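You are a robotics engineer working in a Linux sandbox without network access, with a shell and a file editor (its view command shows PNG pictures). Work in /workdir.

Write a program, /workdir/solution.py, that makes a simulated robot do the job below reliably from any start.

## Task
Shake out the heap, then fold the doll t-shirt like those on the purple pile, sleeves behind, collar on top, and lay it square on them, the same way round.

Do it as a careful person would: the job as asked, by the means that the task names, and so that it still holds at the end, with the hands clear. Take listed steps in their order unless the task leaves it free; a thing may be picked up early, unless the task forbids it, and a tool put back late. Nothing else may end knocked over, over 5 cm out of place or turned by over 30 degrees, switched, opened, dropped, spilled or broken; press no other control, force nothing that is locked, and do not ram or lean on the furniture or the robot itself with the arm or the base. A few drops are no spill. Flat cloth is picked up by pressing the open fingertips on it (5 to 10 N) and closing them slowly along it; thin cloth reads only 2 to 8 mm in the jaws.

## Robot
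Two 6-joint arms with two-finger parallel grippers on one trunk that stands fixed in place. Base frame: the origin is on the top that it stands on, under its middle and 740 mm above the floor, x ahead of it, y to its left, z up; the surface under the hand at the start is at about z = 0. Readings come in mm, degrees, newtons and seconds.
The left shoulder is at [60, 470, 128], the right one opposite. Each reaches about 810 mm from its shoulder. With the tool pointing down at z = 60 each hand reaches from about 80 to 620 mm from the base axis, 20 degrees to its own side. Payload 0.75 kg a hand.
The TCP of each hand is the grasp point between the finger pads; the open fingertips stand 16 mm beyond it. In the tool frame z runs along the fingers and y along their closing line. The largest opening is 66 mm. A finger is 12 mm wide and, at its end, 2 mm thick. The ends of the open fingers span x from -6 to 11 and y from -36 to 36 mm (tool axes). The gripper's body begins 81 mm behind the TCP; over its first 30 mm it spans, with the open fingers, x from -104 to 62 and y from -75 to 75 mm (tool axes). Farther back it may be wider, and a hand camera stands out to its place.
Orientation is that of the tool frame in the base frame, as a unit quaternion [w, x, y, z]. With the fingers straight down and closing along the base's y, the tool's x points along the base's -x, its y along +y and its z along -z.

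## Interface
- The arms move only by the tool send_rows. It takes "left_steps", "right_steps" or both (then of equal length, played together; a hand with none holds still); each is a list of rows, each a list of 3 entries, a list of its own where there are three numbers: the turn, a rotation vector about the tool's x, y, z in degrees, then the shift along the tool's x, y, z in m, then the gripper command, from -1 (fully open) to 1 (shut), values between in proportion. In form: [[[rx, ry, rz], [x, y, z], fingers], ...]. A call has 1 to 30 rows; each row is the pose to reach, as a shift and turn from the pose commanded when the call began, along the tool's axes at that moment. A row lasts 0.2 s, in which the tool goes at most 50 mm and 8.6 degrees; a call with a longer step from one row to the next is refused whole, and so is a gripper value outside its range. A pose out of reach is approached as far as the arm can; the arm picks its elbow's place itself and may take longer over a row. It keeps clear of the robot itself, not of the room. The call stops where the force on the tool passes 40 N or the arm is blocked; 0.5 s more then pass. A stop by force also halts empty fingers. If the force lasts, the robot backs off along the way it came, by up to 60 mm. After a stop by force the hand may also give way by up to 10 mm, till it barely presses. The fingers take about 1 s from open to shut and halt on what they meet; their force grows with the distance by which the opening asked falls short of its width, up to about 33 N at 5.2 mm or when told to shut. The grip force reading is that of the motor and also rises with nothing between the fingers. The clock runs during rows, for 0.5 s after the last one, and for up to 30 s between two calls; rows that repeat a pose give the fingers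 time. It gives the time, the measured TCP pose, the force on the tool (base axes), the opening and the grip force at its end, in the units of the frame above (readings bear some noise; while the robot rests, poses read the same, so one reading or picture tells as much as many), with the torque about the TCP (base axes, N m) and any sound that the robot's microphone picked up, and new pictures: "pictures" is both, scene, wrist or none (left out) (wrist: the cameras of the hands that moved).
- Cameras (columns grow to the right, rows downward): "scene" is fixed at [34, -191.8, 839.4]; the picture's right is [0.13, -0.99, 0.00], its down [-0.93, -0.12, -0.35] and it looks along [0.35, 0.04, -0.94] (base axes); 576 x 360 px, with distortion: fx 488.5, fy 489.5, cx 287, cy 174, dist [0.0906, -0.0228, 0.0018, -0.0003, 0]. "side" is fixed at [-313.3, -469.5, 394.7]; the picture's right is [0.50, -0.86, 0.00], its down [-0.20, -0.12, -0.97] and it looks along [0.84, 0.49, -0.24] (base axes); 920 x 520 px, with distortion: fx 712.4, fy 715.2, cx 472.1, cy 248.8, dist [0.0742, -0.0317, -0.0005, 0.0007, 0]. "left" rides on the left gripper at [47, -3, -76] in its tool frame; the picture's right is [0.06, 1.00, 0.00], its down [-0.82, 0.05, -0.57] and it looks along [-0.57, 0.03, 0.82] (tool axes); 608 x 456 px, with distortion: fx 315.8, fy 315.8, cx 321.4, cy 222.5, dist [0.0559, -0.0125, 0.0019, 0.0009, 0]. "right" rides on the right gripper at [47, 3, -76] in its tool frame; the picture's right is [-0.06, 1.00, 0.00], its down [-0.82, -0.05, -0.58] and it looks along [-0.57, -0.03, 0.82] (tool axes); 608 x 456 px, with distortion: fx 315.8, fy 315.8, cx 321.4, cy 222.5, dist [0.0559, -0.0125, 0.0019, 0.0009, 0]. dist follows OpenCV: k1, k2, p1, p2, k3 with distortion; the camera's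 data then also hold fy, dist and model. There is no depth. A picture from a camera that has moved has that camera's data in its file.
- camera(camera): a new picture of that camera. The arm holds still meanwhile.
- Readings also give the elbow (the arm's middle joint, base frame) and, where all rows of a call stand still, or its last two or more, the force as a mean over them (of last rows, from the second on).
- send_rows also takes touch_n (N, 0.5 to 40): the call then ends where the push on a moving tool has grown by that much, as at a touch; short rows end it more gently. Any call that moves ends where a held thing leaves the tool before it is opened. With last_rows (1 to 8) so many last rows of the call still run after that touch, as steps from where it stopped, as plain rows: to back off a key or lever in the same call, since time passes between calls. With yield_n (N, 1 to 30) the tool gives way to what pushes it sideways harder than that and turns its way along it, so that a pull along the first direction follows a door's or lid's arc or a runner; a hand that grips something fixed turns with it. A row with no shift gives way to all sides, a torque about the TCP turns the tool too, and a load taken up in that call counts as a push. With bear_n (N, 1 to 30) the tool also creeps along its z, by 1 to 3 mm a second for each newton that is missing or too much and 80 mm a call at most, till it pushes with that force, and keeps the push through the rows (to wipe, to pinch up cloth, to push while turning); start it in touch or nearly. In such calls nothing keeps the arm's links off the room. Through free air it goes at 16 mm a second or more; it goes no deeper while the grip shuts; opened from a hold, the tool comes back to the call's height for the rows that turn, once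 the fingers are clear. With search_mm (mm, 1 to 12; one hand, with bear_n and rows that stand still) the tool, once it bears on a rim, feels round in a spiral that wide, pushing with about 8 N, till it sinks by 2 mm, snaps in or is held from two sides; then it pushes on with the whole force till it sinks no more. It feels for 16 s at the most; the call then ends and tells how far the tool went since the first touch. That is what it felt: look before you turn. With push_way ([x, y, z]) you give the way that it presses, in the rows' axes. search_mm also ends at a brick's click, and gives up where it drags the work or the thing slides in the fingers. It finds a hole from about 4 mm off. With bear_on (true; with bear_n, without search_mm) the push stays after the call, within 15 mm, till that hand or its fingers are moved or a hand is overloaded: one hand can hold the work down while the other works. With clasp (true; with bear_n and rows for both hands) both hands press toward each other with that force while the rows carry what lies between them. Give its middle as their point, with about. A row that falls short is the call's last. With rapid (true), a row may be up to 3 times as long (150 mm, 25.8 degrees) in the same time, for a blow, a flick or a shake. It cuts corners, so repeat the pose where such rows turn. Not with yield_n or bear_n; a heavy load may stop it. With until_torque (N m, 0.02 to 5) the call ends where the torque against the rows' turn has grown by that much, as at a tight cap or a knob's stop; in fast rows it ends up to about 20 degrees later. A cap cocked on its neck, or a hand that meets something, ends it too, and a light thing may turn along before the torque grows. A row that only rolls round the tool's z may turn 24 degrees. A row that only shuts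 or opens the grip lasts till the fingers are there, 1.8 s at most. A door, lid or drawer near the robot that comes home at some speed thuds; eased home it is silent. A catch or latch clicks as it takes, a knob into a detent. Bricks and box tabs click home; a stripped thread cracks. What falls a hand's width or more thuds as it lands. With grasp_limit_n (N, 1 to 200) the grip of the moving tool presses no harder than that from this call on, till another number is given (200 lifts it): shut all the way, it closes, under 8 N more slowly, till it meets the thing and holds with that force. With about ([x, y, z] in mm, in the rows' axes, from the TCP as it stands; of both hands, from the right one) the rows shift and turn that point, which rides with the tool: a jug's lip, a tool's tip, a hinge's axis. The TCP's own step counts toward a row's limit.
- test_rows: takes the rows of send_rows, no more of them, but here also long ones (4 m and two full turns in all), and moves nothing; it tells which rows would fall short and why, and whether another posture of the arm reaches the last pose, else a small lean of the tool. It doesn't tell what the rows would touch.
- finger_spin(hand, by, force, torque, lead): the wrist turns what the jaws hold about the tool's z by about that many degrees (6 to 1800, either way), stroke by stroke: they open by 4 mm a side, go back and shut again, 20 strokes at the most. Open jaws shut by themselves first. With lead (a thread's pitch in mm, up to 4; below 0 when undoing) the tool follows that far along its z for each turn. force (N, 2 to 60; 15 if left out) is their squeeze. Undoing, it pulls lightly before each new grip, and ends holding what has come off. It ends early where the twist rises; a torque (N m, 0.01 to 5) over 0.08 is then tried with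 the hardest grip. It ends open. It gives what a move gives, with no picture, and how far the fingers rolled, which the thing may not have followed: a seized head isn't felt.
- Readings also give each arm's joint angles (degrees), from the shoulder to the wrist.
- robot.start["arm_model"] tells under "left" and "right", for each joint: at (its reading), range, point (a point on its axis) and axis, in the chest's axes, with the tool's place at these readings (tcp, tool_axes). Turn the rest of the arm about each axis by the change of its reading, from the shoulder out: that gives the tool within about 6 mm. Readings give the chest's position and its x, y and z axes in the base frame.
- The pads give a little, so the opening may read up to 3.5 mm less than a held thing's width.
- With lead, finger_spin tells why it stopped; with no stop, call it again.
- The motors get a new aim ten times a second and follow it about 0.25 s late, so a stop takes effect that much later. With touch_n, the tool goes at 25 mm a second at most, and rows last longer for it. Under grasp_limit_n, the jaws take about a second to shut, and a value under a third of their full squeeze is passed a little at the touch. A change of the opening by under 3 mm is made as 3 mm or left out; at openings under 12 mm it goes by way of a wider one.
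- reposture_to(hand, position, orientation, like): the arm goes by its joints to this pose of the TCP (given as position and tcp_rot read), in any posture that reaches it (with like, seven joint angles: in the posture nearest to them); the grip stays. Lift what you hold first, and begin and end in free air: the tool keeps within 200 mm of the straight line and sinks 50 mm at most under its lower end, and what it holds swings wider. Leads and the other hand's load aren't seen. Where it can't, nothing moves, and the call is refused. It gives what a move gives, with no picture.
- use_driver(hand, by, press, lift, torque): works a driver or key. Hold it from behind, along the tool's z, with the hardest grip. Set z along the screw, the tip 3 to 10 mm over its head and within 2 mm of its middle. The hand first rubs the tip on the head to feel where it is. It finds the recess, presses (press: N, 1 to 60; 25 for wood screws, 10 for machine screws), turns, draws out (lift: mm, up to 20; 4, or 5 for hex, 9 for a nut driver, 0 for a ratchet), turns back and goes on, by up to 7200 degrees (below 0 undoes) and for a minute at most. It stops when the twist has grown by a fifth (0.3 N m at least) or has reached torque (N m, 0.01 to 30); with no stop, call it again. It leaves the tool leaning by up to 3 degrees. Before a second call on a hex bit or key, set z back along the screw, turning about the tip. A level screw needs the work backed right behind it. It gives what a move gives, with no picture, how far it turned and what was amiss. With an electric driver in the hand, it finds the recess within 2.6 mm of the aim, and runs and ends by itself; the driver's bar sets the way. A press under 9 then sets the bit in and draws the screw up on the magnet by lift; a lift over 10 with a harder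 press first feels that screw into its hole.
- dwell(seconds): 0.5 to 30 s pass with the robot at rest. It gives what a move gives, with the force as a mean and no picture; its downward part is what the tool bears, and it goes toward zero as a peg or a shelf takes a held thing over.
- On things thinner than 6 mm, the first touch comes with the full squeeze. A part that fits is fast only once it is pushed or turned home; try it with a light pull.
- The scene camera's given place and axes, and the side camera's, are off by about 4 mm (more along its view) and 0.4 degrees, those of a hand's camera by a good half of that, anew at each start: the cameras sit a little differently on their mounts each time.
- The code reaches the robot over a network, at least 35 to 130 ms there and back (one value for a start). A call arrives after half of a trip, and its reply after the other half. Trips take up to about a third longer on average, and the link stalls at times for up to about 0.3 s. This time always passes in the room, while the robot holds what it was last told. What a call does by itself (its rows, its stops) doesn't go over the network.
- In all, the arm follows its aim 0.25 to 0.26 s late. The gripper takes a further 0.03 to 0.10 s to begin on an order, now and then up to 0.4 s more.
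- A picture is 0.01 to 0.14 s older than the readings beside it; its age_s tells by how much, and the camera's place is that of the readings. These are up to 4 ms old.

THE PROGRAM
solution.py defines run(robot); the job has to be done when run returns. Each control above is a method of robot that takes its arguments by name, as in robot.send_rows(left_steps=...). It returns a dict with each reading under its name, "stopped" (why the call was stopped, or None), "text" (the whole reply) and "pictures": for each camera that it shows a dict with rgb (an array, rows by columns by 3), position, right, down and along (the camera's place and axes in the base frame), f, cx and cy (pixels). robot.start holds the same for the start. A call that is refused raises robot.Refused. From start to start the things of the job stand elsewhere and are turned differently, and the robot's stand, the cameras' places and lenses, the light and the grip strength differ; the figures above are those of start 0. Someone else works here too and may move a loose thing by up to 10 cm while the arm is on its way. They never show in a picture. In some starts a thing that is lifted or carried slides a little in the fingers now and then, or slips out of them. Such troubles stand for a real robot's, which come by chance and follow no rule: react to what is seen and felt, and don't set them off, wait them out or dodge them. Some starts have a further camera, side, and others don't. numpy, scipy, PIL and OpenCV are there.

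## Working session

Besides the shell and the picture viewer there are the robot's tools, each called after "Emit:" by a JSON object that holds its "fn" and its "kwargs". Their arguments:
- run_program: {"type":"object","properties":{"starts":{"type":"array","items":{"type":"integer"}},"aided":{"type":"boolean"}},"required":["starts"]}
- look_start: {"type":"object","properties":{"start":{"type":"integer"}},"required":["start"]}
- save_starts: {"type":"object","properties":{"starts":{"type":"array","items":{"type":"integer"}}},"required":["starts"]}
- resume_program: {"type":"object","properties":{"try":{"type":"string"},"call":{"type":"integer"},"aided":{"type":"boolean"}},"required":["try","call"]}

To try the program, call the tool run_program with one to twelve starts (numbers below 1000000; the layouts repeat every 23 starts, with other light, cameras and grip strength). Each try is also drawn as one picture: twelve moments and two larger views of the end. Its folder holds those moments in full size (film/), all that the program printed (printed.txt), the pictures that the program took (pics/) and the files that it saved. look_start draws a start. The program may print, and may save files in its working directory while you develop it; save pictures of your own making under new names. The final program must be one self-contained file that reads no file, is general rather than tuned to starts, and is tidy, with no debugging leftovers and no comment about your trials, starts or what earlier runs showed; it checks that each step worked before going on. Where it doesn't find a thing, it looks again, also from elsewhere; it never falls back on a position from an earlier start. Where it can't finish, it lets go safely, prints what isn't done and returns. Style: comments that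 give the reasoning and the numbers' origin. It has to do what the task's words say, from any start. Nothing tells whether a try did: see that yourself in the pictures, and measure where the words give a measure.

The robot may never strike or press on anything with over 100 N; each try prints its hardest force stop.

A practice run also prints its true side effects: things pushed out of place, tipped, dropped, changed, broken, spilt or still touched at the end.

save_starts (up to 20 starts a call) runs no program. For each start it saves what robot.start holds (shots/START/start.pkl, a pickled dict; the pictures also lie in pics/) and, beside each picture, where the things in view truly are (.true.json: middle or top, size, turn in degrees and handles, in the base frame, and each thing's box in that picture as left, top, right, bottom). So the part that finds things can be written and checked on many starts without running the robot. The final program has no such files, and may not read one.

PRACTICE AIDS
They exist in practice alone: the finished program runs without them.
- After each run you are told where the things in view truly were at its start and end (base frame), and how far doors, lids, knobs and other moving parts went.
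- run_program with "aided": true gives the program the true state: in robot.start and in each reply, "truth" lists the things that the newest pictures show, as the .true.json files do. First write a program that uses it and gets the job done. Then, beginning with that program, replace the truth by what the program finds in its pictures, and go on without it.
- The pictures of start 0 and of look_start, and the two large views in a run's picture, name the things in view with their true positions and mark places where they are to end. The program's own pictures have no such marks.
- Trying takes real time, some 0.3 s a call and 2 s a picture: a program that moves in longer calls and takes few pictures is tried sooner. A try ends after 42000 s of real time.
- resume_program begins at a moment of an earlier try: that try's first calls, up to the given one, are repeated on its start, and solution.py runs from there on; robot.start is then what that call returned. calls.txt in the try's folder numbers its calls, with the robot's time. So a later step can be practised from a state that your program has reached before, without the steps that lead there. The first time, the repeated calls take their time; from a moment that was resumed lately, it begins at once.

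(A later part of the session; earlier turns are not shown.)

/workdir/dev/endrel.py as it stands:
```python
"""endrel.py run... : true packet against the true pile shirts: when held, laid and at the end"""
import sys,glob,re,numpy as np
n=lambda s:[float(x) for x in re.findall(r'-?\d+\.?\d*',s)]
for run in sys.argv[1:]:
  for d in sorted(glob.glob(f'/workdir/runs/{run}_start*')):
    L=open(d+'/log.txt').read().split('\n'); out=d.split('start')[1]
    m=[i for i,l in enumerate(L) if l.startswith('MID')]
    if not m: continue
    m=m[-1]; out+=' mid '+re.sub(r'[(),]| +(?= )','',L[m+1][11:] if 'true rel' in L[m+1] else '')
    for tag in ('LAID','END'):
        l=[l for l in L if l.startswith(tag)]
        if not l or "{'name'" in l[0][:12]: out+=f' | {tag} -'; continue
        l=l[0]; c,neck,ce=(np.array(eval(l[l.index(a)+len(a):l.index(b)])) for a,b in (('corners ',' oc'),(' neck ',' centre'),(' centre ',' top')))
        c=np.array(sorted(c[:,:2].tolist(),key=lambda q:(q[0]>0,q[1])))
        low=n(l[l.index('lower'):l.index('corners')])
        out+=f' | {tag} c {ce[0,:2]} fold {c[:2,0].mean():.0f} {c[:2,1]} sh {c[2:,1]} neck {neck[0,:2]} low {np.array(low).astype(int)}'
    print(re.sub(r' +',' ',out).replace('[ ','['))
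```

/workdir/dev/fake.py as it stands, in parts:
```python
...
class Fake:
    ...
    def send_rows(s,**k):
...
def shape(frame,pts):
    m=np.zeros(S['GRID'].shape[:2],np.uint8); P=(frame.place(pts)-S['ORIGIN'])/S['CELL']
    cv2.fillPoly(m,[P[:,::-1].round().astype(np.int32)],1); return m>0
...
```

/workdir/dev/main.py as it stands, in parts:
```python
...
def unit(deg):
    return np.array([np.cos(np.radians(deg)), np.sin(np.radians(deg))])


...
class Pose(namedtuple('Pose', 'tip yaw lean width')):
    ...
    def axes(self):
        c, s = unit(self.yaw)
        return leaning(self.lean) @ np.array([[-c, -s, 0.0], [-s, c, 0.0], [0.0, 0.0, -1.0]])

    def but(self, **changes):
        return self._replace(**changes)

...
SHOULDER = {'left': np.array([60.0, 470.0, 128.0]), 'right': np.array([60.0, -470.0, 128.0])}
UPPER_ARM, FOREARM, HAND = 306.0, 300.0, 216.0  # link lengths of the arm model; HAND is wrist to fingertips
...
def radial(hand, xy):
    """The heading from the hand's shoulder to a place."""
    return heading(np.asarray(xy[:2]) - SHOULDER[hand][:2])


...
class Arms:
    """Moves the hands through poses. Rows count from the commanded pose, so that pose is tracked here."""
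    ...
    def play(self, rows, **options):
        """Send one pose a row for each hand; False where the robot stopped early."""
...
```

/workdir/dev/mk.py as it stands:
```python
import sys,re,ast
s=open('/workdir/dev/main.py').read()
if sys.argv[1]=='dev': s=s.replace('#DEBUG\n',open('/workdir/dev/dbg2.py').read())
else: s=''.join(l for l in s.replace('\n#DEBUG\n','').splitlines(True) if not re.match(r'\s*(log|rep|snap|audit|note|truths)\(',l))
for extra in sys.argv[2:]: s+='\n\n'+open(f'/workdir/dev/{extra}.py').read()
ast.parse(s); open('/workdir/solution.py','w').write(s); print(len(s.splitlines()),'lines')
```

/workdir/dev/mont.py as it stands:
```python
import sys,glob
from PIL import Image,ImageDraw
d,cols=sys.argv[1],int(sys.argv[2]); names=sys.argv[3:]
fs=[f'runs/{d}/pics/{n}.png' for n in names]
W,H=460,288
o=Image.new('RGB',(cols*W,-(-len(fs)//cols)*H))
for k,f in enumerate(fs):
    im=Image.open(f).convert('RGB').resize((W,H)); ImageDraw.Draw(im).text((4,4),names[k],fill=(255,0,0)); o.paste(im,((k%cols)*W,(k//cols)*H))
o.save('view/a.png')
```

Emit:
{"fn": "run_program", "kwargs": {"starts": [311,309,303,302,300,256,134,307,10,255,13,17], "aided": true}}

```text
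start 311: the program ran to its end; ended at 7 s after 4 calls; force stops 0; side effects: none; picture: runs/056_start311/film.png
truly, at the start (base frame, mm): purple doll t-shirt middle [354.0, -100.0, 21.0], its own corners (two of the hem, then the upper outer ends) [[279.0, -167.0, 2.0], [331.0, -162.0, 21.0], [431.0, -196.0, 3.0], [334.0, -2.0, 1.0]], the middle of its top edge [434.0, -145.0, 8.0], 27% lying open; scrap tray middle [235.0, 200.0, 11.0], turned -86.0 degrees; folded doll t-shirt middle [347.0, -470.0, 30.0], turned -79.0 degrees; folded doll t-shirt middle [355.0, -459.0, 10.0], turned -81.0 degrees; blue eye middle [314.0, 317.0, 64.0], turned -90.0 degrees
truly, at the end (base frame, mm): purple doll t-shirt middle [354.0, -100.0, 21.0], its own corners (two of the hem, then the upper outer ends) [[279.0, -167.0, 2.0], [331.0, -162.0, 21.0], [431.0, -196.0, 3.0], [334.0, -2.0, 1.0]], the middle of its top edge [434.0, -145.0, 8.0], 27% lying open; leaflet middle [589.0, 335.0, 133.0], turned -90.0 degrees; blue eye middle [314.0, 317.0, 64.0], turned -90.0 degrees; folded doll t-shirt middle [347.0, -470.0, 30.0], turned -79.0 degrees; folded doll t-shirt middle [355.0, -459.0, 10.0], turned -81.0 degrees; scrap tray middle [235.0, 200.0, 11.0], turned -86.0 degrees
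Not done: the shirt is not folded, as a move was stopped: stopped in row 9 (left hand): the arm was blocked; the commanded pose is now the measured one

start 309: the program ran to its end; ended at 308 s after 160 calls; force stops 0; side effects: none; picture: runs/056_start309/film.png
truly, at the start (base frame, mm): purple doll t-shirt middle [326.0, -125.0, 21.0], its own corners (two of the hem, then the upper outer ends) [[254.0, -195.0, 2.0], [306.0, -188.0, 21.0], [407.0, -218.0, 3.0], [302.0, -28.0, 1.0]], the middle of its top edge [407.0, -167.0, 8.0], 27% lying open; blue eye middle [314.0, 353.0, 64.0], turned -90.0 degrees; folded doll t-shirt middle [377.0, -479.0, 30.0], turned -112.0 degrees; blue eye middle [314.0, 317.0, 64.0], turned -90.0 degrees; folded doll t-shirt middle [385.0, -483.0, 10.0], turned -115.0 degrees; leaflet middle [589.0, 335.0, 133.0], turned -90.0 degrees; scrap tray middle [235.0, 200.0, 11.0], turned -86.0 degrees
truly, at the end (base frame, mm): purple doll t-shirt middle [360.0, -485.0, 53.0], its own corners (two of the hem, then the upper outer ends) [[443.0, -473.0, 51.0], [408.0, -538.0, 48.0], [398.0, -474.0, 54.0], [378.0, -517.0, 52.0]], the middle of its top edge [447.0, -513.0, 43.0], 30% lying open; blue eye middle [314.0, 353.0, 64.0], turned -90.0 degrees; blue eye middle [314.0, 317.0, 64.0], turned -90.0 degrees; scrap tray middle [235.0, 200.0, 11.0], turned -86.0 degrees; leaflet middle [589.0, 335.0, 133.0], turned -90.0 degrees; folded doll t-shirt middle [379.0, -487.0, 30.0], turned -110.0 degrees; folded doll t-shirt middle [376.0, -496.0, 10.0], turned -111.0 degrees
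The shirt lies folded on the pile.

start 303: the program ran to its end; ended at 315 s after 173 calls; force stops 0; side effects: none; picture: runs/056_start303/film.png
truly, at the start (base frame, mm): purple doll t-shirt middle [297.0, -161.0, 21.0], its own corners (two of the hem, then the upper outer ends) [[255.0, -252.0, 2.0], [301.0, -226.0, 21.0], [406.0, -218.0, 3.0], [240.0, -79.0, 1.0]], the middle of its top edge [388.0, -170.0, 8.0], 26% lying open; scrap tray middle [235.0, 200.0, 11.0], turned -86.0 degrees; folded doll t-shirt middle [339.0, -481.0, 30.0], turned -104.0 degrees; folded doll t-shirt middle [348.0, -487.0, 10.0], turned -107.0 degrees; blue eye middle [314.0, 317.0, 64.0], turned -90.0 degrees; eye clamp middle [301.0, 335.0, 58.0], turned -90.0 degrees; blue eye middle [314.0, 353.0, 64.0], turned -90.0 degrees
truly, at the end (base frame, mm): purple doll t-shirt middle [345.0, -492.0, 50.0], its own corners (two of the hem, then the upper outer ends) [[442.0, -482.0, 45.0], [375.0, -571.0, 43.0], [404.0, -507.0, 46.0], [381.0, -510.0, 50.0]], the middle of its top edge [437.0, -499.0, 45.0], 32% lying open; blue eye middle [314.0, 353.0, 64.0], turned -90.0 degrees; eye clamp middle [301.0, 335.0, 58.0], turned -90.0 degrees; blue eye middle [314.0, 317.0, 64.0], turned -90.0 degrees; scrap tray middle [235.0, 200.0, 11.0], turned -86.0 degrees; leaflet middle [589.0, 335.0, 133.0], turned -90.0 degrees; folded doll t-shirt middle [361.0, -480.0, 30.0], turned -102.0 degrees; folded doll t-shirt middle [360.0, -489.0, 10.0], turned -104.0 degrees
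The shirt lies folded on the pile.

start 302: the program ran to its end; ended at 256 s after 137 calls; force stops 0; side effects: none; picture: runs/056_start302/film.png
truly, at the start (base frame, mm): purple doll t-shirt middle [383.0, -135.0, 21.0], its own corners (two of the hem, then the upper outer ends) [[299.0, -189.0, 2.0], [351.0, -192.0, 21.0], [444.0, -242.0, 3.0], [380.0, -35.0, 1.0]], the middle of its top edge [455.0, -192.0, 8.0], 27% lying open; blue eye middle [314.0, 353.0, 64.0], turned -90.0 degrees; blue eye middle [314.0, 317.0, 64.0], turned -90.0 degrees; leaflet middle [589.0, 335.0, 133.0], turned -90.0 degrees; folded doll t-shirt middle [301.0, -444.0, 30.0], turned -82.0 degrees; folded doll t-shirt middle [311.0, -435.0, 10.0], turned -85.0 degrees; scrap tray middle [235.0, 200.0, 11.0], turned -86.0 degrees
truly, at the end (base frame, mm): purple doll t-shirt middle [291.0, -434.0, 52.0], its own corners (two of the hem, then the upper outer ends) [[355.0, -393.0, 49.0], [358.0, -440.0, 50.0], [317.0, -384.0, 50.0], [323.0, -467.0, 54.0]], the middle of its top edge [384.0, -431.0, 43.0], 27% lying open; blue eye middle [314.0, 353.0, 64.0], turned -90.0 degrees; blue eye middle [314.0, 317.0, 64.0], turned -90.0 degrees; scrap tray middle [235.0, 200.0, 11.0], turned -86.0 degrees; leaflet middle [589.0, 335.0, 133.0], turned -90.0 degrees; folded doll t-shirt middle [309.0, -436.0, 30.0], turned -81.0 degrees; folded doll t-shirt middle [311.0, -426.0, 10.0], turned -84.0 degrees
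The shirt lies folded on the pile.

start 300: the program ran to its end; ended at 264 s after 140 calls; force stops 0; side effects: none; picture: runs/056_start300/film.png
truly, at the start (base frame, mm): purple doll t-shirt middle [340.0, -197.0, 21.0], its own corners (two of the hem, then the upper outer ends) [[264.0, -264.0, 2.0], [317.0, -258.0, 21.0], [416.0, -293.0, 3.0], [320.0, -99.0, 1.0]], the middle of its top edge [419.0, -243.0, 8.0], 27% lying open; folded doll t-shirt middle [398.0, -467.0, 30.0], turned -112.0 degrees; blue eye middle [314.0, 353.0, 64.0], turned -90.0 degrees; folded doll t-shirt middle [406.0, -472.0, 10.0], turned -114.0 degrees; blue eye middle [314.0, 317.0, 64.0], turned -90.0 degrees; leaflet middle [589.0, 335.0, 133.0], turned -90.0 degrees; scrap tray middle [235.0, 200.0, 11.0], turned -86.0 degrees
truly, at the end (base frame, mm): purple doll t-shirt middle [393.0, -462.0, 52.0], its own corners (two of the hem, then the upper outer ends) [[473.0, -452.0, 47.0], [446.0, -512.0, 50.0], [411.0, -501.0, 58.0], [418.0, -486.0, 55.0]], the middle of its top edge [479.0, -497.0, 44.0], 29% lying open; blue eye middle [314.0, 353.0, 64.0], turned -90.0 degrees; blue eye middle [314.0, 317.0, 64.0], turned -90.0 degrees; scrap tray middle [235.0, 200.0, 11.0], turned -86.0 degrees; leaflet middle [589.0, 335.0, 133.0], turned -90.0 degrees; folded doll t-shirt middle [410.0, -463.0, 30.0], turned -108.0 degrees; folded doll t-shirt middle [403.0, -468.0, 10.0], turned -110.0 degrees
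The shirt lies folded on the pile.

start 256: the program ran to its end; ended at 291 s after 156 calls; force stops 0; side effects: none; picture: runs/056_start256/film.png
truly, at the start (base frame, mm): purple doll t-shirt middle [383.0, -135.0, 21.0], its own corners (two of the hem, then the upper outer ends) [[299.0, -189.0, 2.0], [351.0, -192.0, 21.0], [444.0, -242.0, 3.0], [380.0, -35.0, 1.0]], the middle of its top edge [455.0, -192.0, 8.0], 27% lying open; folded doll t-shirt middle [301.0, -444.0, 30.0], turned -82.0 degrees; folded doll t-shirt middle [310.0, -436.0, 10.0], turned -85.0 degrees; scrap tray middle [235.0, 200.0, 11.0], turned -86.0 degrees
truly, at the end (base frame, mm): purple doll t-shirt middle [304.0, -445.0, 51.0], its own corners (two of the hem, then the upper outer ends) [[364.0, -396.0, 47.0], [360.0, -466.0, 50.0], [346.0, -428.0, 45.0], [341.0, -474.0, 53.0]], the middle of its top edge [400.0, -436.0, 42.0], 30% lying open; blue eye middle [314.0, 317.0, 64.0], turned -90.0 degrees; scrap tray middle [235.0, 200.0, 11.0], turned -86.0 degrees; leaflet middle [589.0, 335.0, 133.0], turned -90.0 degrees; folded doll t-shirt middle [327.0, -436.0, 30.0], turned -80.0 degrees; folded doll t-shirt middle [332.0, -429.0, 10.0], turned -83.0 degrees
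The shirt lies folded on the pile.

start 134: the program ran to its end; ended at 249 s after 125 calls; force stops 0; side effects: none; picture: runs/056_start134/film.png
truly, at the start (base frame, mm): purple doll t-shirt middle [358.0, -210.0, 21.0], its own corners (two of the hem, then the upper outer ends) [[308.0, -297.0, 2.0], [356.0, -275.0, 21.0], [462.0, -276.0, 3.0], [309.0, -123.0, 1.0]], the middle of its top edge [448.0, -227.0, 8.0], 27% lying open; blue eye middle [314.0, 353.0, 64.0], turned -90.0 degrees; blue eye middle [314.0, 317.0, 64.0], turned -90.0 degrees; leaflet middle [589.0, 335.0, 133.0], turned -90.0 degrees; scrap tray middle [235.0, 200.0, 11.0], turned -86.0 degrees; folded doll t-shirt middle [444.0, -480.0, 30.0], turned -62.0 degrees; folded doll t-shirt middle [449.0, -470.0, 10.0], turned -65.0 degrees
truly, at the end (base frame, mm): purple doll t-shirt middle [431.0, -485.0, 52.0], its own corners (two of the hem, then the upper outer ends) [[479.0, -430.0, 49.0], [501.0, -497.0, 49.0], [469.0, -492.0, 56.0], [478.0, -478.0, 53.0]], the middle of its top edge [514.0, -437.0, 42.0], 30% lying open; blue eye middle [314.0, 353.0, 64.0], turned -90.0 degrees; blue eye middle [314.0, 317.0, 64.0], turned -90.0 degrees; scrap tray middle [235.0, 200.0, 11.0], turned -86.0 degrees; leaflet middle [589.0, 335.0, 133.0], turned -90.0 degrees; folded doll t-shirt middle [434.0, -468.0, 30.0], turned -67.0 degrees; folded doll t-shirt middle [434.0, -465.0, 10.0], turned -67.0 degrees
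The shirt lies folded on the pile.

start 307: the program ran to its end; ended at 258 s after 137 calls; force stops 0; side effects: none; picture: runs/056_start307/film.png
truly, at the start (base frame, mm): purple doll t-shirt middle [363.0, -123.0, 21.0], its own corners (two of the hem, then the upper outer ends) [[305.0, -205.0, 2.0], [355.0, -187.0, 21.0], [460.0, -198.0, 3.0], [321.0, -32.0, 1.0]], the middle of its top edge [451.0, -148.0, 8.0], 26% lying open; blue eye middle [314.0, 353.0, 64.0], turned -90.0 degrees; blue eye middle [314.0, 317.0, 64.0], turned -90.0 degrees; folded doll t-shirt middle [375.0, -488.0, 30.0], turned -107.0 degrees; leaflet middle [589.0, 335.0, 133.0], turned -90.0 degrees; folded doll t-shirt middle [383.0, -494.0, 10.0], turned -110.0 degrees; scrap tray middle [235.0, 200.0, 11.0], turned -86.0 degrees
truly, at the end (base frame, mm): purple doll t-shirt middle [365.0, -484.0, 52.0], its own corners (two of the hem, then the upper outer ends) [[441.0, -460.0, 48.0], [426.0, -527.0, 48.0], [417.0, -450.0, 50.0], [390.0, -529.0, 54.0]], the middle of its top edge [453.0, -515.0, 42.0], 28% lying open; blue eye middle [314.0, 353.0, 64.0], turned -90.0 degrees; blue eye middle [314.0, 317.0, 64.0], turned -90.0 degrees; scrap tray middle [235.0, 200.0, 11.0], turned -86.0 degrees; leaflet middle [589.0, 335.0, 133.0], turned -90.0 degrees; folded doll t-shirt middle [381.0, -484.0, 30.0], turned -103.0 degrees; folded doll t-shirt middle [376.0, -491.0, 10.0], turned -101.0 degrees
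The shirt lies folded on the pile.

start 10: the program ran to its end; ended at 289 s after 158 calls; force stops 0; side effects: none; picture: runs/056_start10/film.png
truly, at the start (base frame, mm): purple doll t-shirt middle [326.0, -125.0, 21.0], its own corners (two of the hem, then the upper outer ends) [[254.0, -195.0, 2.0], [306.0, -188.0, 21.0], [407.0, -218.0, 3.0], [302.0, -28.0, 1.0]], the middle of its top edge [407.0, -167.0, 8.0], 27% lying open; scrap tray middle [235.0, 200.0, 11.0], turned -86.0 degrees; folded doll t-shirt middle [377.0, -479.0, 30.0], turned -112.0 degrees; folded doll t-shirt middle [385.0, -483.0, 10.0], turned -115.0 degrees
truly, at the end (base frame, mm): purple doll t-shirt middle [359.0, -488.0, 53.0], its own corners (two of the hem, then the upper outer ends) [[424.0, -481.0, 45.0], [415.0, -550.0, 48.0], [416.0, -469.0, 46.0], [379.0, -510.0, 54.0]], the middle of its top edge [449.0, -526.0, 42.0], 29% lying open; blue eye middle [314.0, 317.0, 64.0], turned -90.0 degrees; scrap tray middle [235.0, 200.0, 11.0], turned -86.0 degrees; leaflet middle [589.0, 335.0, 133.0], turned -90.0 degrees; folded doll t-shirt middle [382.0, -487.0, 30.0], turned -113.0 degrees; folded doll t-shirt middle [378.0, -494.0, 10.0], turned -113.0 degrees
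The shirt lies folded on the pile.

start 255: the program ran to its end; ended at 246 s after 133 calls; force stops 0; side effects: none; picture: runs/056_start255/film.png
truly, at the start (base frame, mm): purple doll t-shirt middle [373.0, -123.0, 21.0], its own corners (two of the hem, then the upper outer ends) [[324.0, -210.0, 2.0], [371.0, -188.0, 21.0], [477.0, -189.0, 3.0], [323.0, -36.0, 1.0]], the middle of its top edge [463.0, -140.0, 8.0], 27% lying open; folded doll t-shirt middle [263.0, -432.0, 30.0], turned -84.0 degrees; scrap tray middle [235.0, 200.0, 11.0], turned -86.0 degrees; folded doll t-shirt middle [273.0, -425.0, 10.0], turned -86.0 degrees; blue eye middle [314.0, 317.0, 64.0], turned -90.0 degrees; blue eye middle [314.0, 353.0, 64.0], turned -90.0 degrees
truly, at the end (base frame, mm): purple doll t-shirt middle [274.0, -421.0, 53.0], its own corners (two of the hem, then the upper outer ends) [[334.0, -387.0, 50.0], [341.0, -435.0, 50.0], [299.0, -372.0, 49.0], [325.0, -371.0, 51.0]], the middle of its top edge [370.0, -427.0, 42.0], 28% lying open; blue eye middle [314.0, 353.0, 64.0], turned -90.0 degrees; blue eye middle [314.0, 317.0, 64.0], turned -90.0 degrees; scrap tray middle [235.0, 200.0, 11.0], turned -86.0 degrees; leaflet middle [589.0, 335.0, 133.0], turned -90.0 degrees; folded doll t-shirt middle [291.0, -427.0, 30.0], turned -89.0 degrees; folded doll t-shirt middle [290.0, -423.0, 10.0], turned -87.0 degrees
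The shirt lies folded on the pile.

start 13: the program ran to its end; ended at 256 s after 134 calls; force stops 0; side effects: none; picture: runs/056_start13/film.png
truly, at the start (base frame, mm): purple doll t-shirt middle [307.0, -136.0, 21.0], its own corners (two of the hem, then the upper outer ends) [[258.0, -223.0, 2.0], [306.0, -201.0, 21.0], [411.0, -202.0, 3.0], [257.0, -50.0, 1.0]], the middle of its top edge [397.0, -153.0, 8.0], 26% lying open; blue eye middle [314.0, 353.0, 64.0], turned -90.0 degrees; folded doll t-shirt middle [430.0, -455.0, 30.0], turned -65.0 degrees; blue eye middle [314.0, 317.0, 64.0], turned -90.0 degrees; folded doll t-shirt middle [436.0, -443.0, 10.0], turned -67.0 degrees; leaflet middle [589.0, 335.0, 133.0], turned -90.0 degrees; scrap tray middle [235.0, 200.0, 11.0], turned -86.0 degrees
truly, at the end (base frame, mm): purple doll t-shirt middle [408.0, -460.0, 53.0], its own corners (two of the hem, then the upper outer ends) [[455.0, -419.0, 47.0], [474.0, -457.0, 50.0], [428.0, -496.0, 67.0], [468.0, -415.0, 43.0]], the middle of its top edge [501.0, -433.0, 43.0], 30% lying open; blue eye middle [314.0, 353.0, 64.0], turned -90.0 degrees; blue eye middle [314.0, 317.0, 64.0], turned -90.0 degrees; scrap tray middle [235.0, 200.0, 11.0], turned -86.0 degrees; leaflet middle [589.0, 335.0, 133.0], turned -90.0 degrees; folded doll t-shirt middle [418.0, -461.0, 30.0], turned -71.0 degrees; folded doll t-shirt middle [417.0, -449.0, 10.0], turned -67.0 degrees
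The shirt lies folded on the pile.

start 17: the program ran to its end; ended at 259 s after 135 calls; force stops 0; side effects: none; picture: runs/056_start17/film.png
truly, at the start (base frame, mm): purple doll t-shirt middle [285.0, -181.0, 21.0], its own corners (two of the hem, then the upper outer ends) [[215.0, -253.0, 2.0], [266.0, -244.0, 21.0], [368.0, -272.0, 3.0], [258.0, -85.0, 1.0]], the middle of its top edge [368.0, -220.0, 8.0], 27% lying open; blue eye middle [314.0, 353.0, 64.0], turned -90.0 degrees; folded doll t-shirt middle [312.0, -421.0, 30.0], turned -98.0 degrees; blue eye middle [314.0, 317.0, 64.0], turned -90.0 degrees; folded doll t-shirt middle [320.0, -426.0, 10.0], turned -101.0 degrees; leaflet middle [589.0, 335.0, 133.0], turned -90.0 degrees; scrap tray middle [235.0, 200.0, 11.0], turned -86.0 degrees
truly, at the end (base frame, mm): purple doll t-shirt middle [291.0, -419.0, 52.0], its own corners (two of the hem, then the upper outer ends) [[367.0, -413.0, 52.0], [347.0, -457.0, 50.0], [341.0, -400.0, 51.0], [321.0, -451.0, 55.0]], the middle of its top edge [381.0, -443.0, 42.0], 29% lying open; blue eye middle [314.0, 353.0, 64.0], turned -90.0 degrees; blue eye middle [314.0, 317.0, 64.0], turned -90.0 degrees; scrap tray middle [235.0, 200.0, 11.0], turned -86.0 degrees; leaflet middle [589.0, 335.0, 133.0], turned -90.0 degrees; folded doll t-shirt middle [307.0, -420.0, 30.0], turned -100.0 degrees; folded doll t-shirt middle [307.0, -428.0, 10.0], turned -102.0 degrees
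The shirt lies folded on the pile.
```

```bash
cd /workdir; cut -c1-250 runs/056_start311/log.txt; cat runs/056_start311/calls.txt; grep -H BENT runs/056_*/log.txt; python3 dev/endrel.py 056 | cut -c1-220; python3 dev/topu.py 056 309,303,302,300,256,134,307,10,255,13,17 0.7 6 last
```

```text
BENT [64.3, 53.4, 0.0, 1.9, 0.0, 126.6, 64.0] [-14  28  -5]
   TEXT stopped in row 9 (left hand): the arm was blocked; the comma [3 0 5] [ 439 -504  371]
HALT a move was stopped: stopped in row 9 (left hand): the arm was blocked; the commanded pose is now the measured one
   TEXT left hand out of reach, approached as far as the arm can: ro [ 4 -0  5] [ 439 -504  371]
   TEXT left hand out of reach, approached as far as the arm can: ro [ 0 -1 -0] [ 439 -504  371]
1 1.6 s reposture_to
2 4.4 s send_rows
3 5.7 s send_rows
4 6.5 s send_rows
runs/056_start10/log.txt:BENT [64.3, 30.2, 0.0, 50.4, -0.1, 102.4, 63.9] [-1  2 17]
runs/056_start255/log.txt:BENT [64.1, 30.0, 0.0, 50.7, 0.0, 102.6, 63.7] [-1  2 17]
runs/056_start311/log.txt:BENT [64.3, 53.4, 0.0, 1.9, 0.0, 126.6, 64.0] [-14  28  -5]
10 mid [[-2 3 1] [5 -2 1]] | LAID - | END c [-21 -10] fold -94 [-73 73] sh [-87 67] neck [77 -10] low [-1 -8 0]
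13 mid [[-12 -8 -2] [2 -8 -1]] | LAID - | END c [-9 4] fold -85 [-68 68] sh [-66 90] neck [88 -1] low [3 12 4]
134 mid [[-14 -3 -2] [2 -6 0]] | LAID - | END c [-9 -14] fold -85 [-77 55] sh [-86 80] neck [86 -3] low [1 3 0]
17 mid [[1 0 1] [7 -2 2]] | LAID - | END c [-16 -2] fold -90 [-63 77] sh [-82 77] neck [77 -10] low [1 -8 -2]
255 mid [[-7 -2 -2] [7 -4 -0]] | LAID - | END c [-17 6] fold -91 [-73 63] sh [-67 81] neck [79 -1] low [-1 4 2]
256 mid [[-5 10 1] [7 9 -2]] | LAID - | END c [-24 -5] fold -101 [-71 73] sh [-86 62] neck [72 -13] low [6 6 -3]
300 mid [[-1 4 1] [4 4 -0]] | LAID - | END c [-16 -4] fold -92 [-67 74] sh [-87 73] neck [76 -11] low [-5 -7 -2]
302 mid [[7 3 1] [13 3 0]] | LAID - | END c [-17 5] fold -95 [-57 70] sh [-78 77] neck [75 -7] low [4 10 -3]
303 mid [[6 3 5] [15 -1 5]] | LAID - | END c [-13 -15] fold -90 [-79 68] sh [-97 82] neck [78 -3] low [1 -9 -2]
307 mid [[6 1 2] [9 -0 2]] | LAID - | END c [-16 -4] fold -94 [-64 66] sh [-78 67] neck [77 -14] low [-3 -8 2]
309 mid [[-4 -13 -0] [3 -18 -0]] | LAID - | END c [-19 -5] fold -96 [-73 69] sh [-88 75] neck [73 -1] low [0 -9 -1]Traceback (most recent call last):
  File "/workdir/dev/topu.py", line 4, in <module>
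    from geo import *; from mont import mont
                       ^^^^^^^^^^^^^^^^^^^^^
  File "/workdir/dev/mont.py", line 3, in <module>
    d,cols=sys.argv[1],int(sys.argv[2]); names=sys.argv[3:]
                       ~~~^^^^^^^^^^^^^
ValueError: invalid literal for int() with base 10: '309,303,302,300,256,134,307,10,255,13,17'
```

View /workdir/view/a.png

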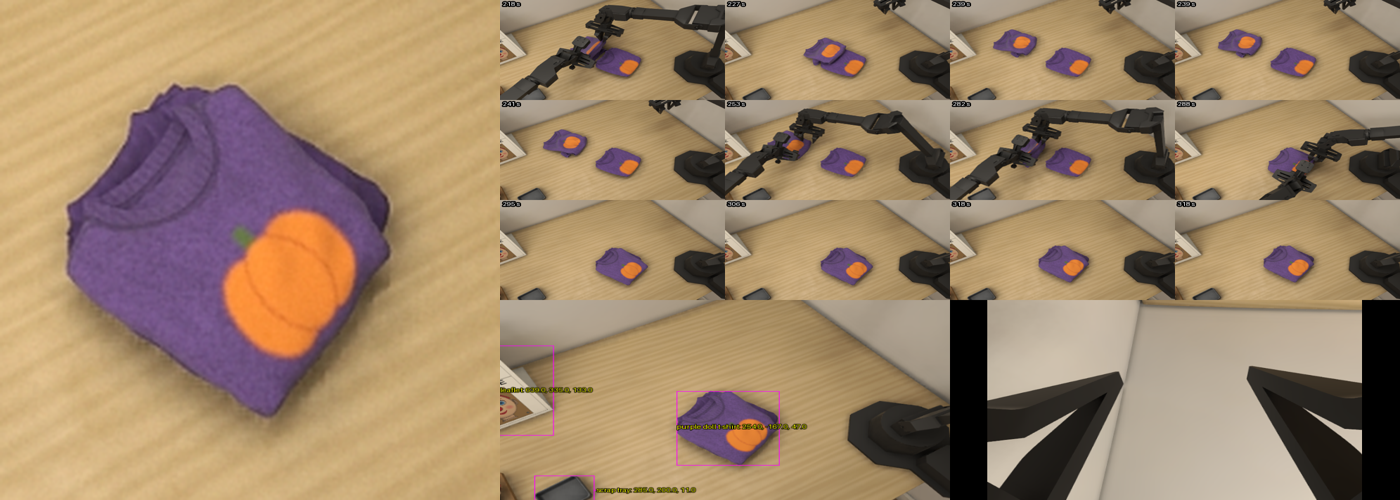

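```bash
cd /workdir && mv dev/mont.py dev/mont2.py; ls dev/__pycache__; grep -h "mont(" dev/*.py | cut -c1-200 | head -8; python3 - <<'E'
import marshal,dis,glob
for f in glob.glob('/workdir/dev/__pycache__/mont*'):
    c=marshal.loads(open(f,'rb').read()[16:]); print(c.co_names,[ (k.co_name,k.co_varnames) for k in c.co_consts if hasattr(k,'co_name')])
E
cat > solution.py <<'E'
import numpy as np
def run(robot):
    s=robot.start
    j=list(s['left_joint angles']); print(j)
    like=[40.0,0.0,0.0,90.0,0.0,90.0,40.0]
    r=robot.reposture_to(hand='left',position=[250.0,110.0,225.0],orientation=s['left_tcp_rot'],like=like)
    print(r['text'][:900])
E
```

```text
cv2.imwrite('/workdir/view/a.png',mont(ims,cols,1,lab))
cv2.imwrite('/workdir/view/'+(sys.argv[7] if len(sys.argv)>7 else 'a')+'.png',mont(ims,cols,1,lab))
cv2.imwrite('/workdir/view/a.png',mont(ims,cols,1,lab))
cv2.imwrite('/workdir/view/a.png',mont(ims,cols,1,lab))
cv2.imwrite('/workdir/view/a.png',mont(ims,cols,1,lab))
cv2.imwrite('/workdir/view/a.png',mont(ims[-12:],6,1,lab[-12:]))
cv2.imwrite('/workdir/view/a.png',mont(ims,int(sys.argv[1]),1,lab))
cv2.imwrite('/workdir/view/a.png',mont(ims[-12:],6,1,lab[-12:]))ls: cannot access 'dev/__pycache__': No such file or directory
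```

Emit:
{"fn": "run_program", "kwargs": {"starts": [311], "aided": true}}

```text
start 311: the program ran to its end; ended at 2 s after 1 calls; force stops 0; side effects: none; picture: runs/057_start311/film.png
truly, at the start (base frame, mm): purple doll t-shirt middle [354.0, -100.0, 21.0], its own corners (two of the hem, then the upper outer ends) [[279.0, -167.0, 2.0], [331.0, -162.0, 21.0], [431.0, -196.0, 3.0], [334.0, -2.0, 1.0]], the middle of its top edge [434.0, -145.0, 8.0], 27% lying open; scrap tray middle [235.0, 200.0, 11.0], turned -86.0 degrees; folded doll t-shirt middle [347.0, -470.0, 30.0], turned -79.0 degrees; folded doll t-shirt middle [355.0, -459.0, 10.0], turned -81.0 degrees; blue eye middle [314.0, 317.0, 64.0], turned -90.0 degrees
truly, at the end (base frame, mm): purple doll t-shirt middle [354.0, -100.0, 21.0], its own corners (two of the hem, then the upper outer ends) [[279.0, -167.0, 2.0], [331.0, -162.0, 21.0], [431.0, -196.0, 3.0], [334.0, -2.0, 1.0]], the middle of its top edge [434.0, -145.0, 8.0], 27% lying open; folded doll t-shirt middle [347.0, -470.0, 30.0], turned -79.0 degrees; scrap tray middle [235.0, 200.0, 11.0], turned -86.0 degrees; folded doll t-shirt middle [355.0, -459.0, 10.0], turned -81.0 degrees; blue eye middle [314.0, 317.0, 64.0], turned -90.0 degrees
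[64.3, 50.0, 0.0, 10.0, 0.1, 120.7, 64.0]
time: 2.1
left_position: [286.7, 8.5, 240.3]
left_tcp_rot: [-0.004, 0.004, 1.0, 0.007]
left_contact_force: [5.3, -9.6, 8.8]
left_wrist_torque: [-0.24, -0.09, 0.03]
left_grip_width: 65.9
left_grasp_force: 0.1
left_joint angles: [63.8, 52.3, 0.0, 1.9, 0.1, 126.7, 63.4]
left_elbow: [181.1, 224.1, 264.0]
right_position: [308.9, -407.2, 326.9]
right_tcp_rot: [-0.006, 0.0, 1.0, -0.002]
right_contact_force: [-2.4, 0.5, -3.9]
right_wrist_torque: [-0.06, -0.21, -0.05]
right_grip_width: 65.9
right_grasp_force: 0.0
right_joint angles: [14.2, -16.0, 0.0, 87.8, -0.1, 109.0, 14.2]
right_elbow: [35.0, -476.1, 433.1]
chest position: [-0.0, -0.2, 128.0]
chest axes: [[1.0, 0.0, 0.0], [0.0, 1.0, 0.0], [0.0, 0.0, 1.0]]
```

```bash
cd /workdir && cat > dev/mont.py <<'E'
import numpy as np, cv2
def mont(ims,cols,scale=1,lab=None):
    ims=[np.ascontiguousarray(cv2.resize(i,None,fx=scale,fy=scale) if scale!=1 else i).copy() for i in ims]
    H=max(i.shape[0] for i in ims)+2; W=max(i.shape[1] for i in ims)+2
    o=np.full((H*-(-len(ims)//cols),W*cols,3),255,np.uint8)
    for k,i in enumerate(ims):
        if lab: cv2.putText(i,str(lab[k]),(3,14),cv2.FONT_HERSHEY_SIMPLEX,0.45,(0,255,255),1,cv2.LINE_AA)
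        o[(k//cols)*H:(k//cols)*H+i.shape[0],(k%cols)*W:(k%cols)*W+i.shape[1]]=i
    return o
E
python3 dev/topu.py 056 309,303,302,300,256,134,307,10,255,13,17 0.7 6 last
cat > solution.py <<'E'
import numpy as np
def show(tag,r):
    print(tag,r.get('time'),r.get('stopped'),r.get('left_joint angles'),r.get('left_position'),[l for l in r['text'].split('\n') if not l.startswith(('time','left_','right_','chest'))])
def run(robot):
    s=robot.start
    q=s['left_tcp_rot']
    # tool axes: x = -base x, y = base y, z = -base z ; outward is (0.44,-0.9,0.45) in the base
    out=np.array([-0.39,-0.80,-0.45])
    show('test',robot.test_rows(left_steps=[[[0,0,0],(-0.1*out).tolist(),-1]]))
    for d in (0.01,0.02,0.02,0.04):
        show('out',robot.send_rows(left_steps=[[[0,0,0],(d*out).tolist(),-1]]*2))
    show('in',robot.send_rows(left_steps=[[[0,0,0],(-d*out).tolist(),-1] for d in (0.02,0.04)]))
    show('in',robot.send_rows(left_steps=[[[0,0,0],(-d*out).tolist(),-1] for d in (0.02,0.04)]))
    show('in',robot.send_rows(left_steps=[[[0,0,0],(-d*out).tolist(),-1] for d in (0.02,0.04)]))
    try: show('rep',robot.reposture_to(hand='left',position=[300.0,390.0,206.0],orientation=q))
    except robot.Refused as e: print(e)
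E
```

```text
Traceback (most recent call last):
  File "/workdir/dev/topu.py", line 5, in <module>
    from fake import S
  File "/workdir/dev/fake.py", line 30, in <module>
    FULL=S['mirrored'](half)+half
         ~^^^^^^^^^^^^
KeyError: 'mirrored'
```

View /workdir/view/a.png

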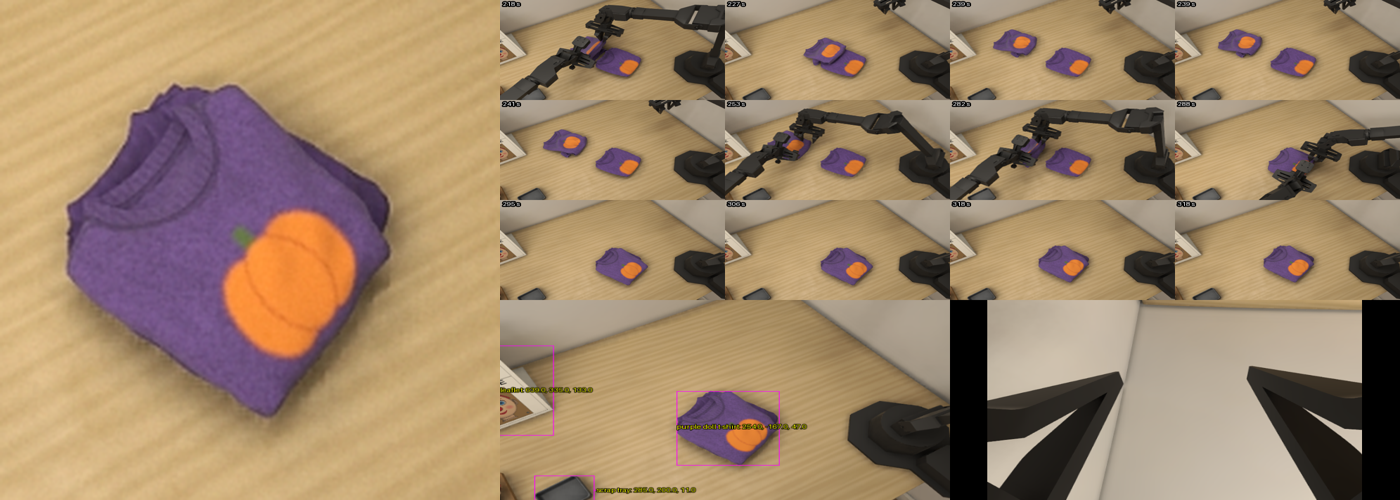

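Emit:
{"fn": "run_program", "kwargs": {"starts": [311], "aided": true}}

```text
start 311: the program ran to its end; ended at 8 s after 9 calls; force stops 0; side effects: none; picture: runs/058_start311/film.png
truly, at the start (base frame, mm): purple doll t-shirt middle [354.0, -100.0, 21.0], its own corners (two of the hem, then the upper outer ends) [[279.0, -167.0, 2.0], [331.0, -162.0, 21.0], [431.0, -196.0, 3.0], [334.0, -2.0, 1.0]], the middle of its top edge [434.0, -145.0, 8.0], 27% lying open; scrap tray middle [235.0, 200.0, 11.0], turned -86.0 degrees; folded doll t-shirt middle [347.0, -470.0, 30.0], turned -79.0 degrees; folded doll t-shirt middle [355.0, -459.0, 10.0], turned -81.0 degrees; blue eye middle [314.0, 317.0, 64.0], turned -90.0 degrees
truly, at the end (base frame, mm): purple doll t-shirt middle [354.0, -100.0, 21.0], its own corners (two of the hem, then the upper outer ends) [[279.0, -167.0, 2.0], [331.0, -162.0, 21.0], [431.0, -196.0, 3.0], [334.0, -2.0, 1.0]], the middle of its top edge [434.0, -145.0, 8.0], 27% lying open; leaflet middle [589.0, 335.0, 133.0], turned -90.0 degrees; blue eye middle [314.0, 317.0, 64.0], turned -90.0 degrees; folded doll t-shirt middle [347.0, -470.0, 30.0], turned -79.0 degrees; folded doll t-shirt middle [355.0, -459.0, 10.0], turned -81.0 degrees; scrap tray middle [235.0, 200.0, 11.0], turned -86.0 degrees
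test None None None None ['every row is in reach']
out 0.8 None [64.3, 50.2, 0.0, 9.7, 0.1, 120.8, 64.0] [287.6, -3.8, 225.3] ['left hand out of reach, approached as far as the arm can: row 1 (row 1: the arm is stretched; short by 10.0 mm and 0.0 degrees)', "left joints allow a turn about the tool's z of: [240.0, -110.0]"]
out 1.6 None [64.3, 50.2, 0.0, 9.7, 0.1, 120.8, 64.0] [287.6, -3.8, 225.3] ['left hand out of reach, approached as far as the arm can: row 1 (row 1: the arm is stretched; short by 20.0 mm and 0.0 degrees)', "left joints allow a turn about the tool's z of: [240.0, -110.0]"]
out 2.4 None [64.3, 50.2, 0.0, 9.7, 0.1, 120.8, 64.0] [287.6, -3.8, 225.4] ['left hand out of reach, approached as far as the arm can: row 1 (row 1: the arm is stretched; short by 20.0 mm and 0.0 degrees)', "left joints allow a turn about the tool's z of: [240.0, -110.0]"]
out 3.1 None [64.3, 50.2, 0.0, 9.7, 0.1, 120.8, 64.0] [287.6, -3.8, 225.4] ['left hand out of reach, approached as far as the arm can: row 1 (row 1: the arm is stretched; short by 40.0 mm and 0.0 degrees)', "left joints allow a turn about the tool's z of: [240.0, -110.0]"]
in 4.2 None [64.3, 53.9, 0.0, 1.9, 0.0, 126.3, 64.0] [284.7, 2.9, 225.6] ["left joints allow a turn about the tool's z of: [230.0, -110.0]"]
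in 5.1 None [64.3, 53.9, 0.0, 1.9, 0.0, 126.3, 64.0] [284.7, 2.9, 225.6] ["left joints allow a turn about the tool's z of: [230.0, -110.0]"]
in 6.1 None [64.3, 53.9, 0.0, 1.9, 0.0, 126.3, 64.0] [284.8, 2.9, 225.6] ["left joints allow a turn about the tool's z of: [230.0, -110.0]"]
rep 7.7 None [24.1, 52.7, 0.0, 2.6, -0.3, 126.7, 24.4] [529.9, 260.6, 233.7] []
```

```bash
cd /workdir && python3 dev/mk.py dev && python3 dev/topu.py 056 309,303,302,300,256,134,307,10,255,13,17 0.7 6 last; cat > dev/extra.py <<'E'
def run(robot):
    arms = Arms(robot)
    def show(tag):
        r = arms.reading
        print(tag, r['time'], r.get('stopped'), r['left_joint angles'], r['left_position'], [l[:110] for l in r['text'].split('\n') if not l.startswith(('time','left_','right_','chest','left joints'))])
    p0 = arms.pose['left']; out = unit(radial('left', p0.tip)); w0 = p0.tip - HAND * p0.axes[:, 2]
    ray = (w0 - SHOULDER['left']) / np.linalg.norm(w0 - SHOULDER['left'])
    def pose(inward, pitch):
        p = p0.but(lean=p0.lean - pitch * out)
        return p.but(tip=w0 - inward * ray + HAND * p.axes[:, 2])
    for inward, pitch in ((1, 4), (4, 8), (10, 13), (20, 18), (40, 23), (70, 28), (110, 33)):
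        arms.play({'left': [pose(inward, pitch)] * 2}); show((inward, pitch))
E
python3 dev/mk.py dev extra
```

```text
1421 lines
1435 lines
```

View /workdir/view/a.png

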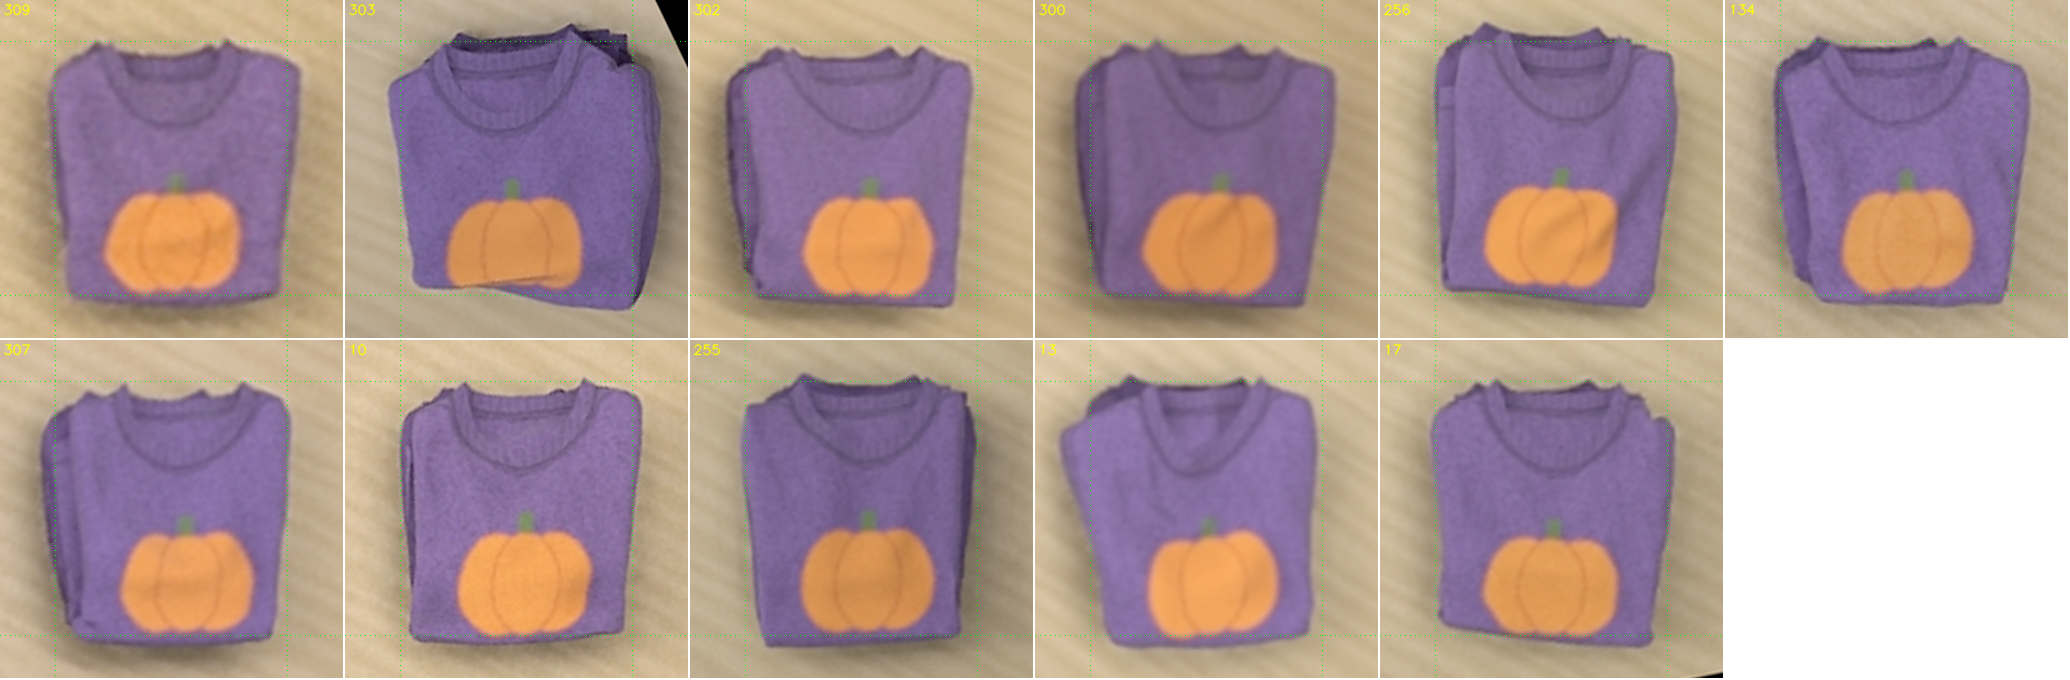

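Emit:
{"fn": "run_program", "kwargs": {"starts": [311], "aided": true}}

```text
start 311: the program ran to its end; ended at 7 s after 8 calls; force stops 0; side effects: none; picture: runs/059_start311/film.png
truly, at the start (base frame, mm): purple doll t-shirt middle [354.0, -100.0, 21.0], its own corners (two of the hem, then the upper outer ends) [[279.0, -167.0, 2.0], [331.0, -162.0, 21.0], [431.0, -196.0, 3.0], [334.0, -2.0, 1.0]], the middle of its top edge [434.0, -145.0, 8.0], 27% lying open; scrap tray middle [235.0, 200.0, 11.0], turned -86.0 degrees; folded doll t-shirt middle [347.0, -470.0, 30.0], turned -79.0 degrees; folded doll t-shirt middle [355.0, -459.0, 10.0], turned -81.0 degrees; blue eye middle [314.0, 317.0, 64.0], turned -90.0 degrees
truly, at the end (base frame, mm): purple doll t-shirt middle [354.0, -100.0, 21.0], its own corners (two of the hem, then the upper outer ends) [[279.0, -167.0, 2.0], [331.0, -162.0, 21.0], [431.0, -196.0, 3.0], [334.0, -2.0, 1.0]], the middle of its top edge [434.0, -145.0, 8.0], 27% lying open; scrap tray middle [235.0, 200.0, 11.0], turned -86.0 degrees; blue eye middle [314.0, 317.0, 64.0], turned -90.0 degrees; folded doll t-shirt middle [347.0, -470.0, 30.0], turned -79.0 degrees; folded doll t-shirt middle [355.0, -459.0, 10.0], turned -81.0 degrees; leaflet middle [589.0, 335.0, 133.0], turned -90.0 degrees
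(1, 4) 1.1 None [64.3, 46.4, 0.0, 19.3, 0.0, 119.8, 64.0] [282.3, 7.8, 216.0] []
(4, 8) 2.1 None [64.3, 43.3, 0.0, 24.7, 0.1, 121.5, 64.0] [274.3, 24.2, 220.7] []
(10, 13) 3.0 None [64.3, 39.6, 0.0, 32.8, 0.1, 121.9, 64.0] [265.3, 42.8, 218.7] []
(20, 18) 4.0 None [64.3, 35.5, 0.0, 40.9, 0.2, 122.9, 64.0] [254.0, 65.8, 219.6] []
(40, 23) 5.0 None [64.3, 28.6, 0.0, 54.5, 0.1, 121.1, 64.0] [238.3, 98.7, 216.9] []
(70, 28) 5.9 None [64.3, 22.1, 0.0, 67.2, 0.1, 119.7, 64.0] [220.9, 135.6, 212.4] []
(110, 33) 7.0 refused, row 1 steps farther than a row can; nothing moved [64.3, 22.1, 0.0, 67.2, 0.1, 119.7, 64.0] [220.8, 135.7, 212.5] []
```

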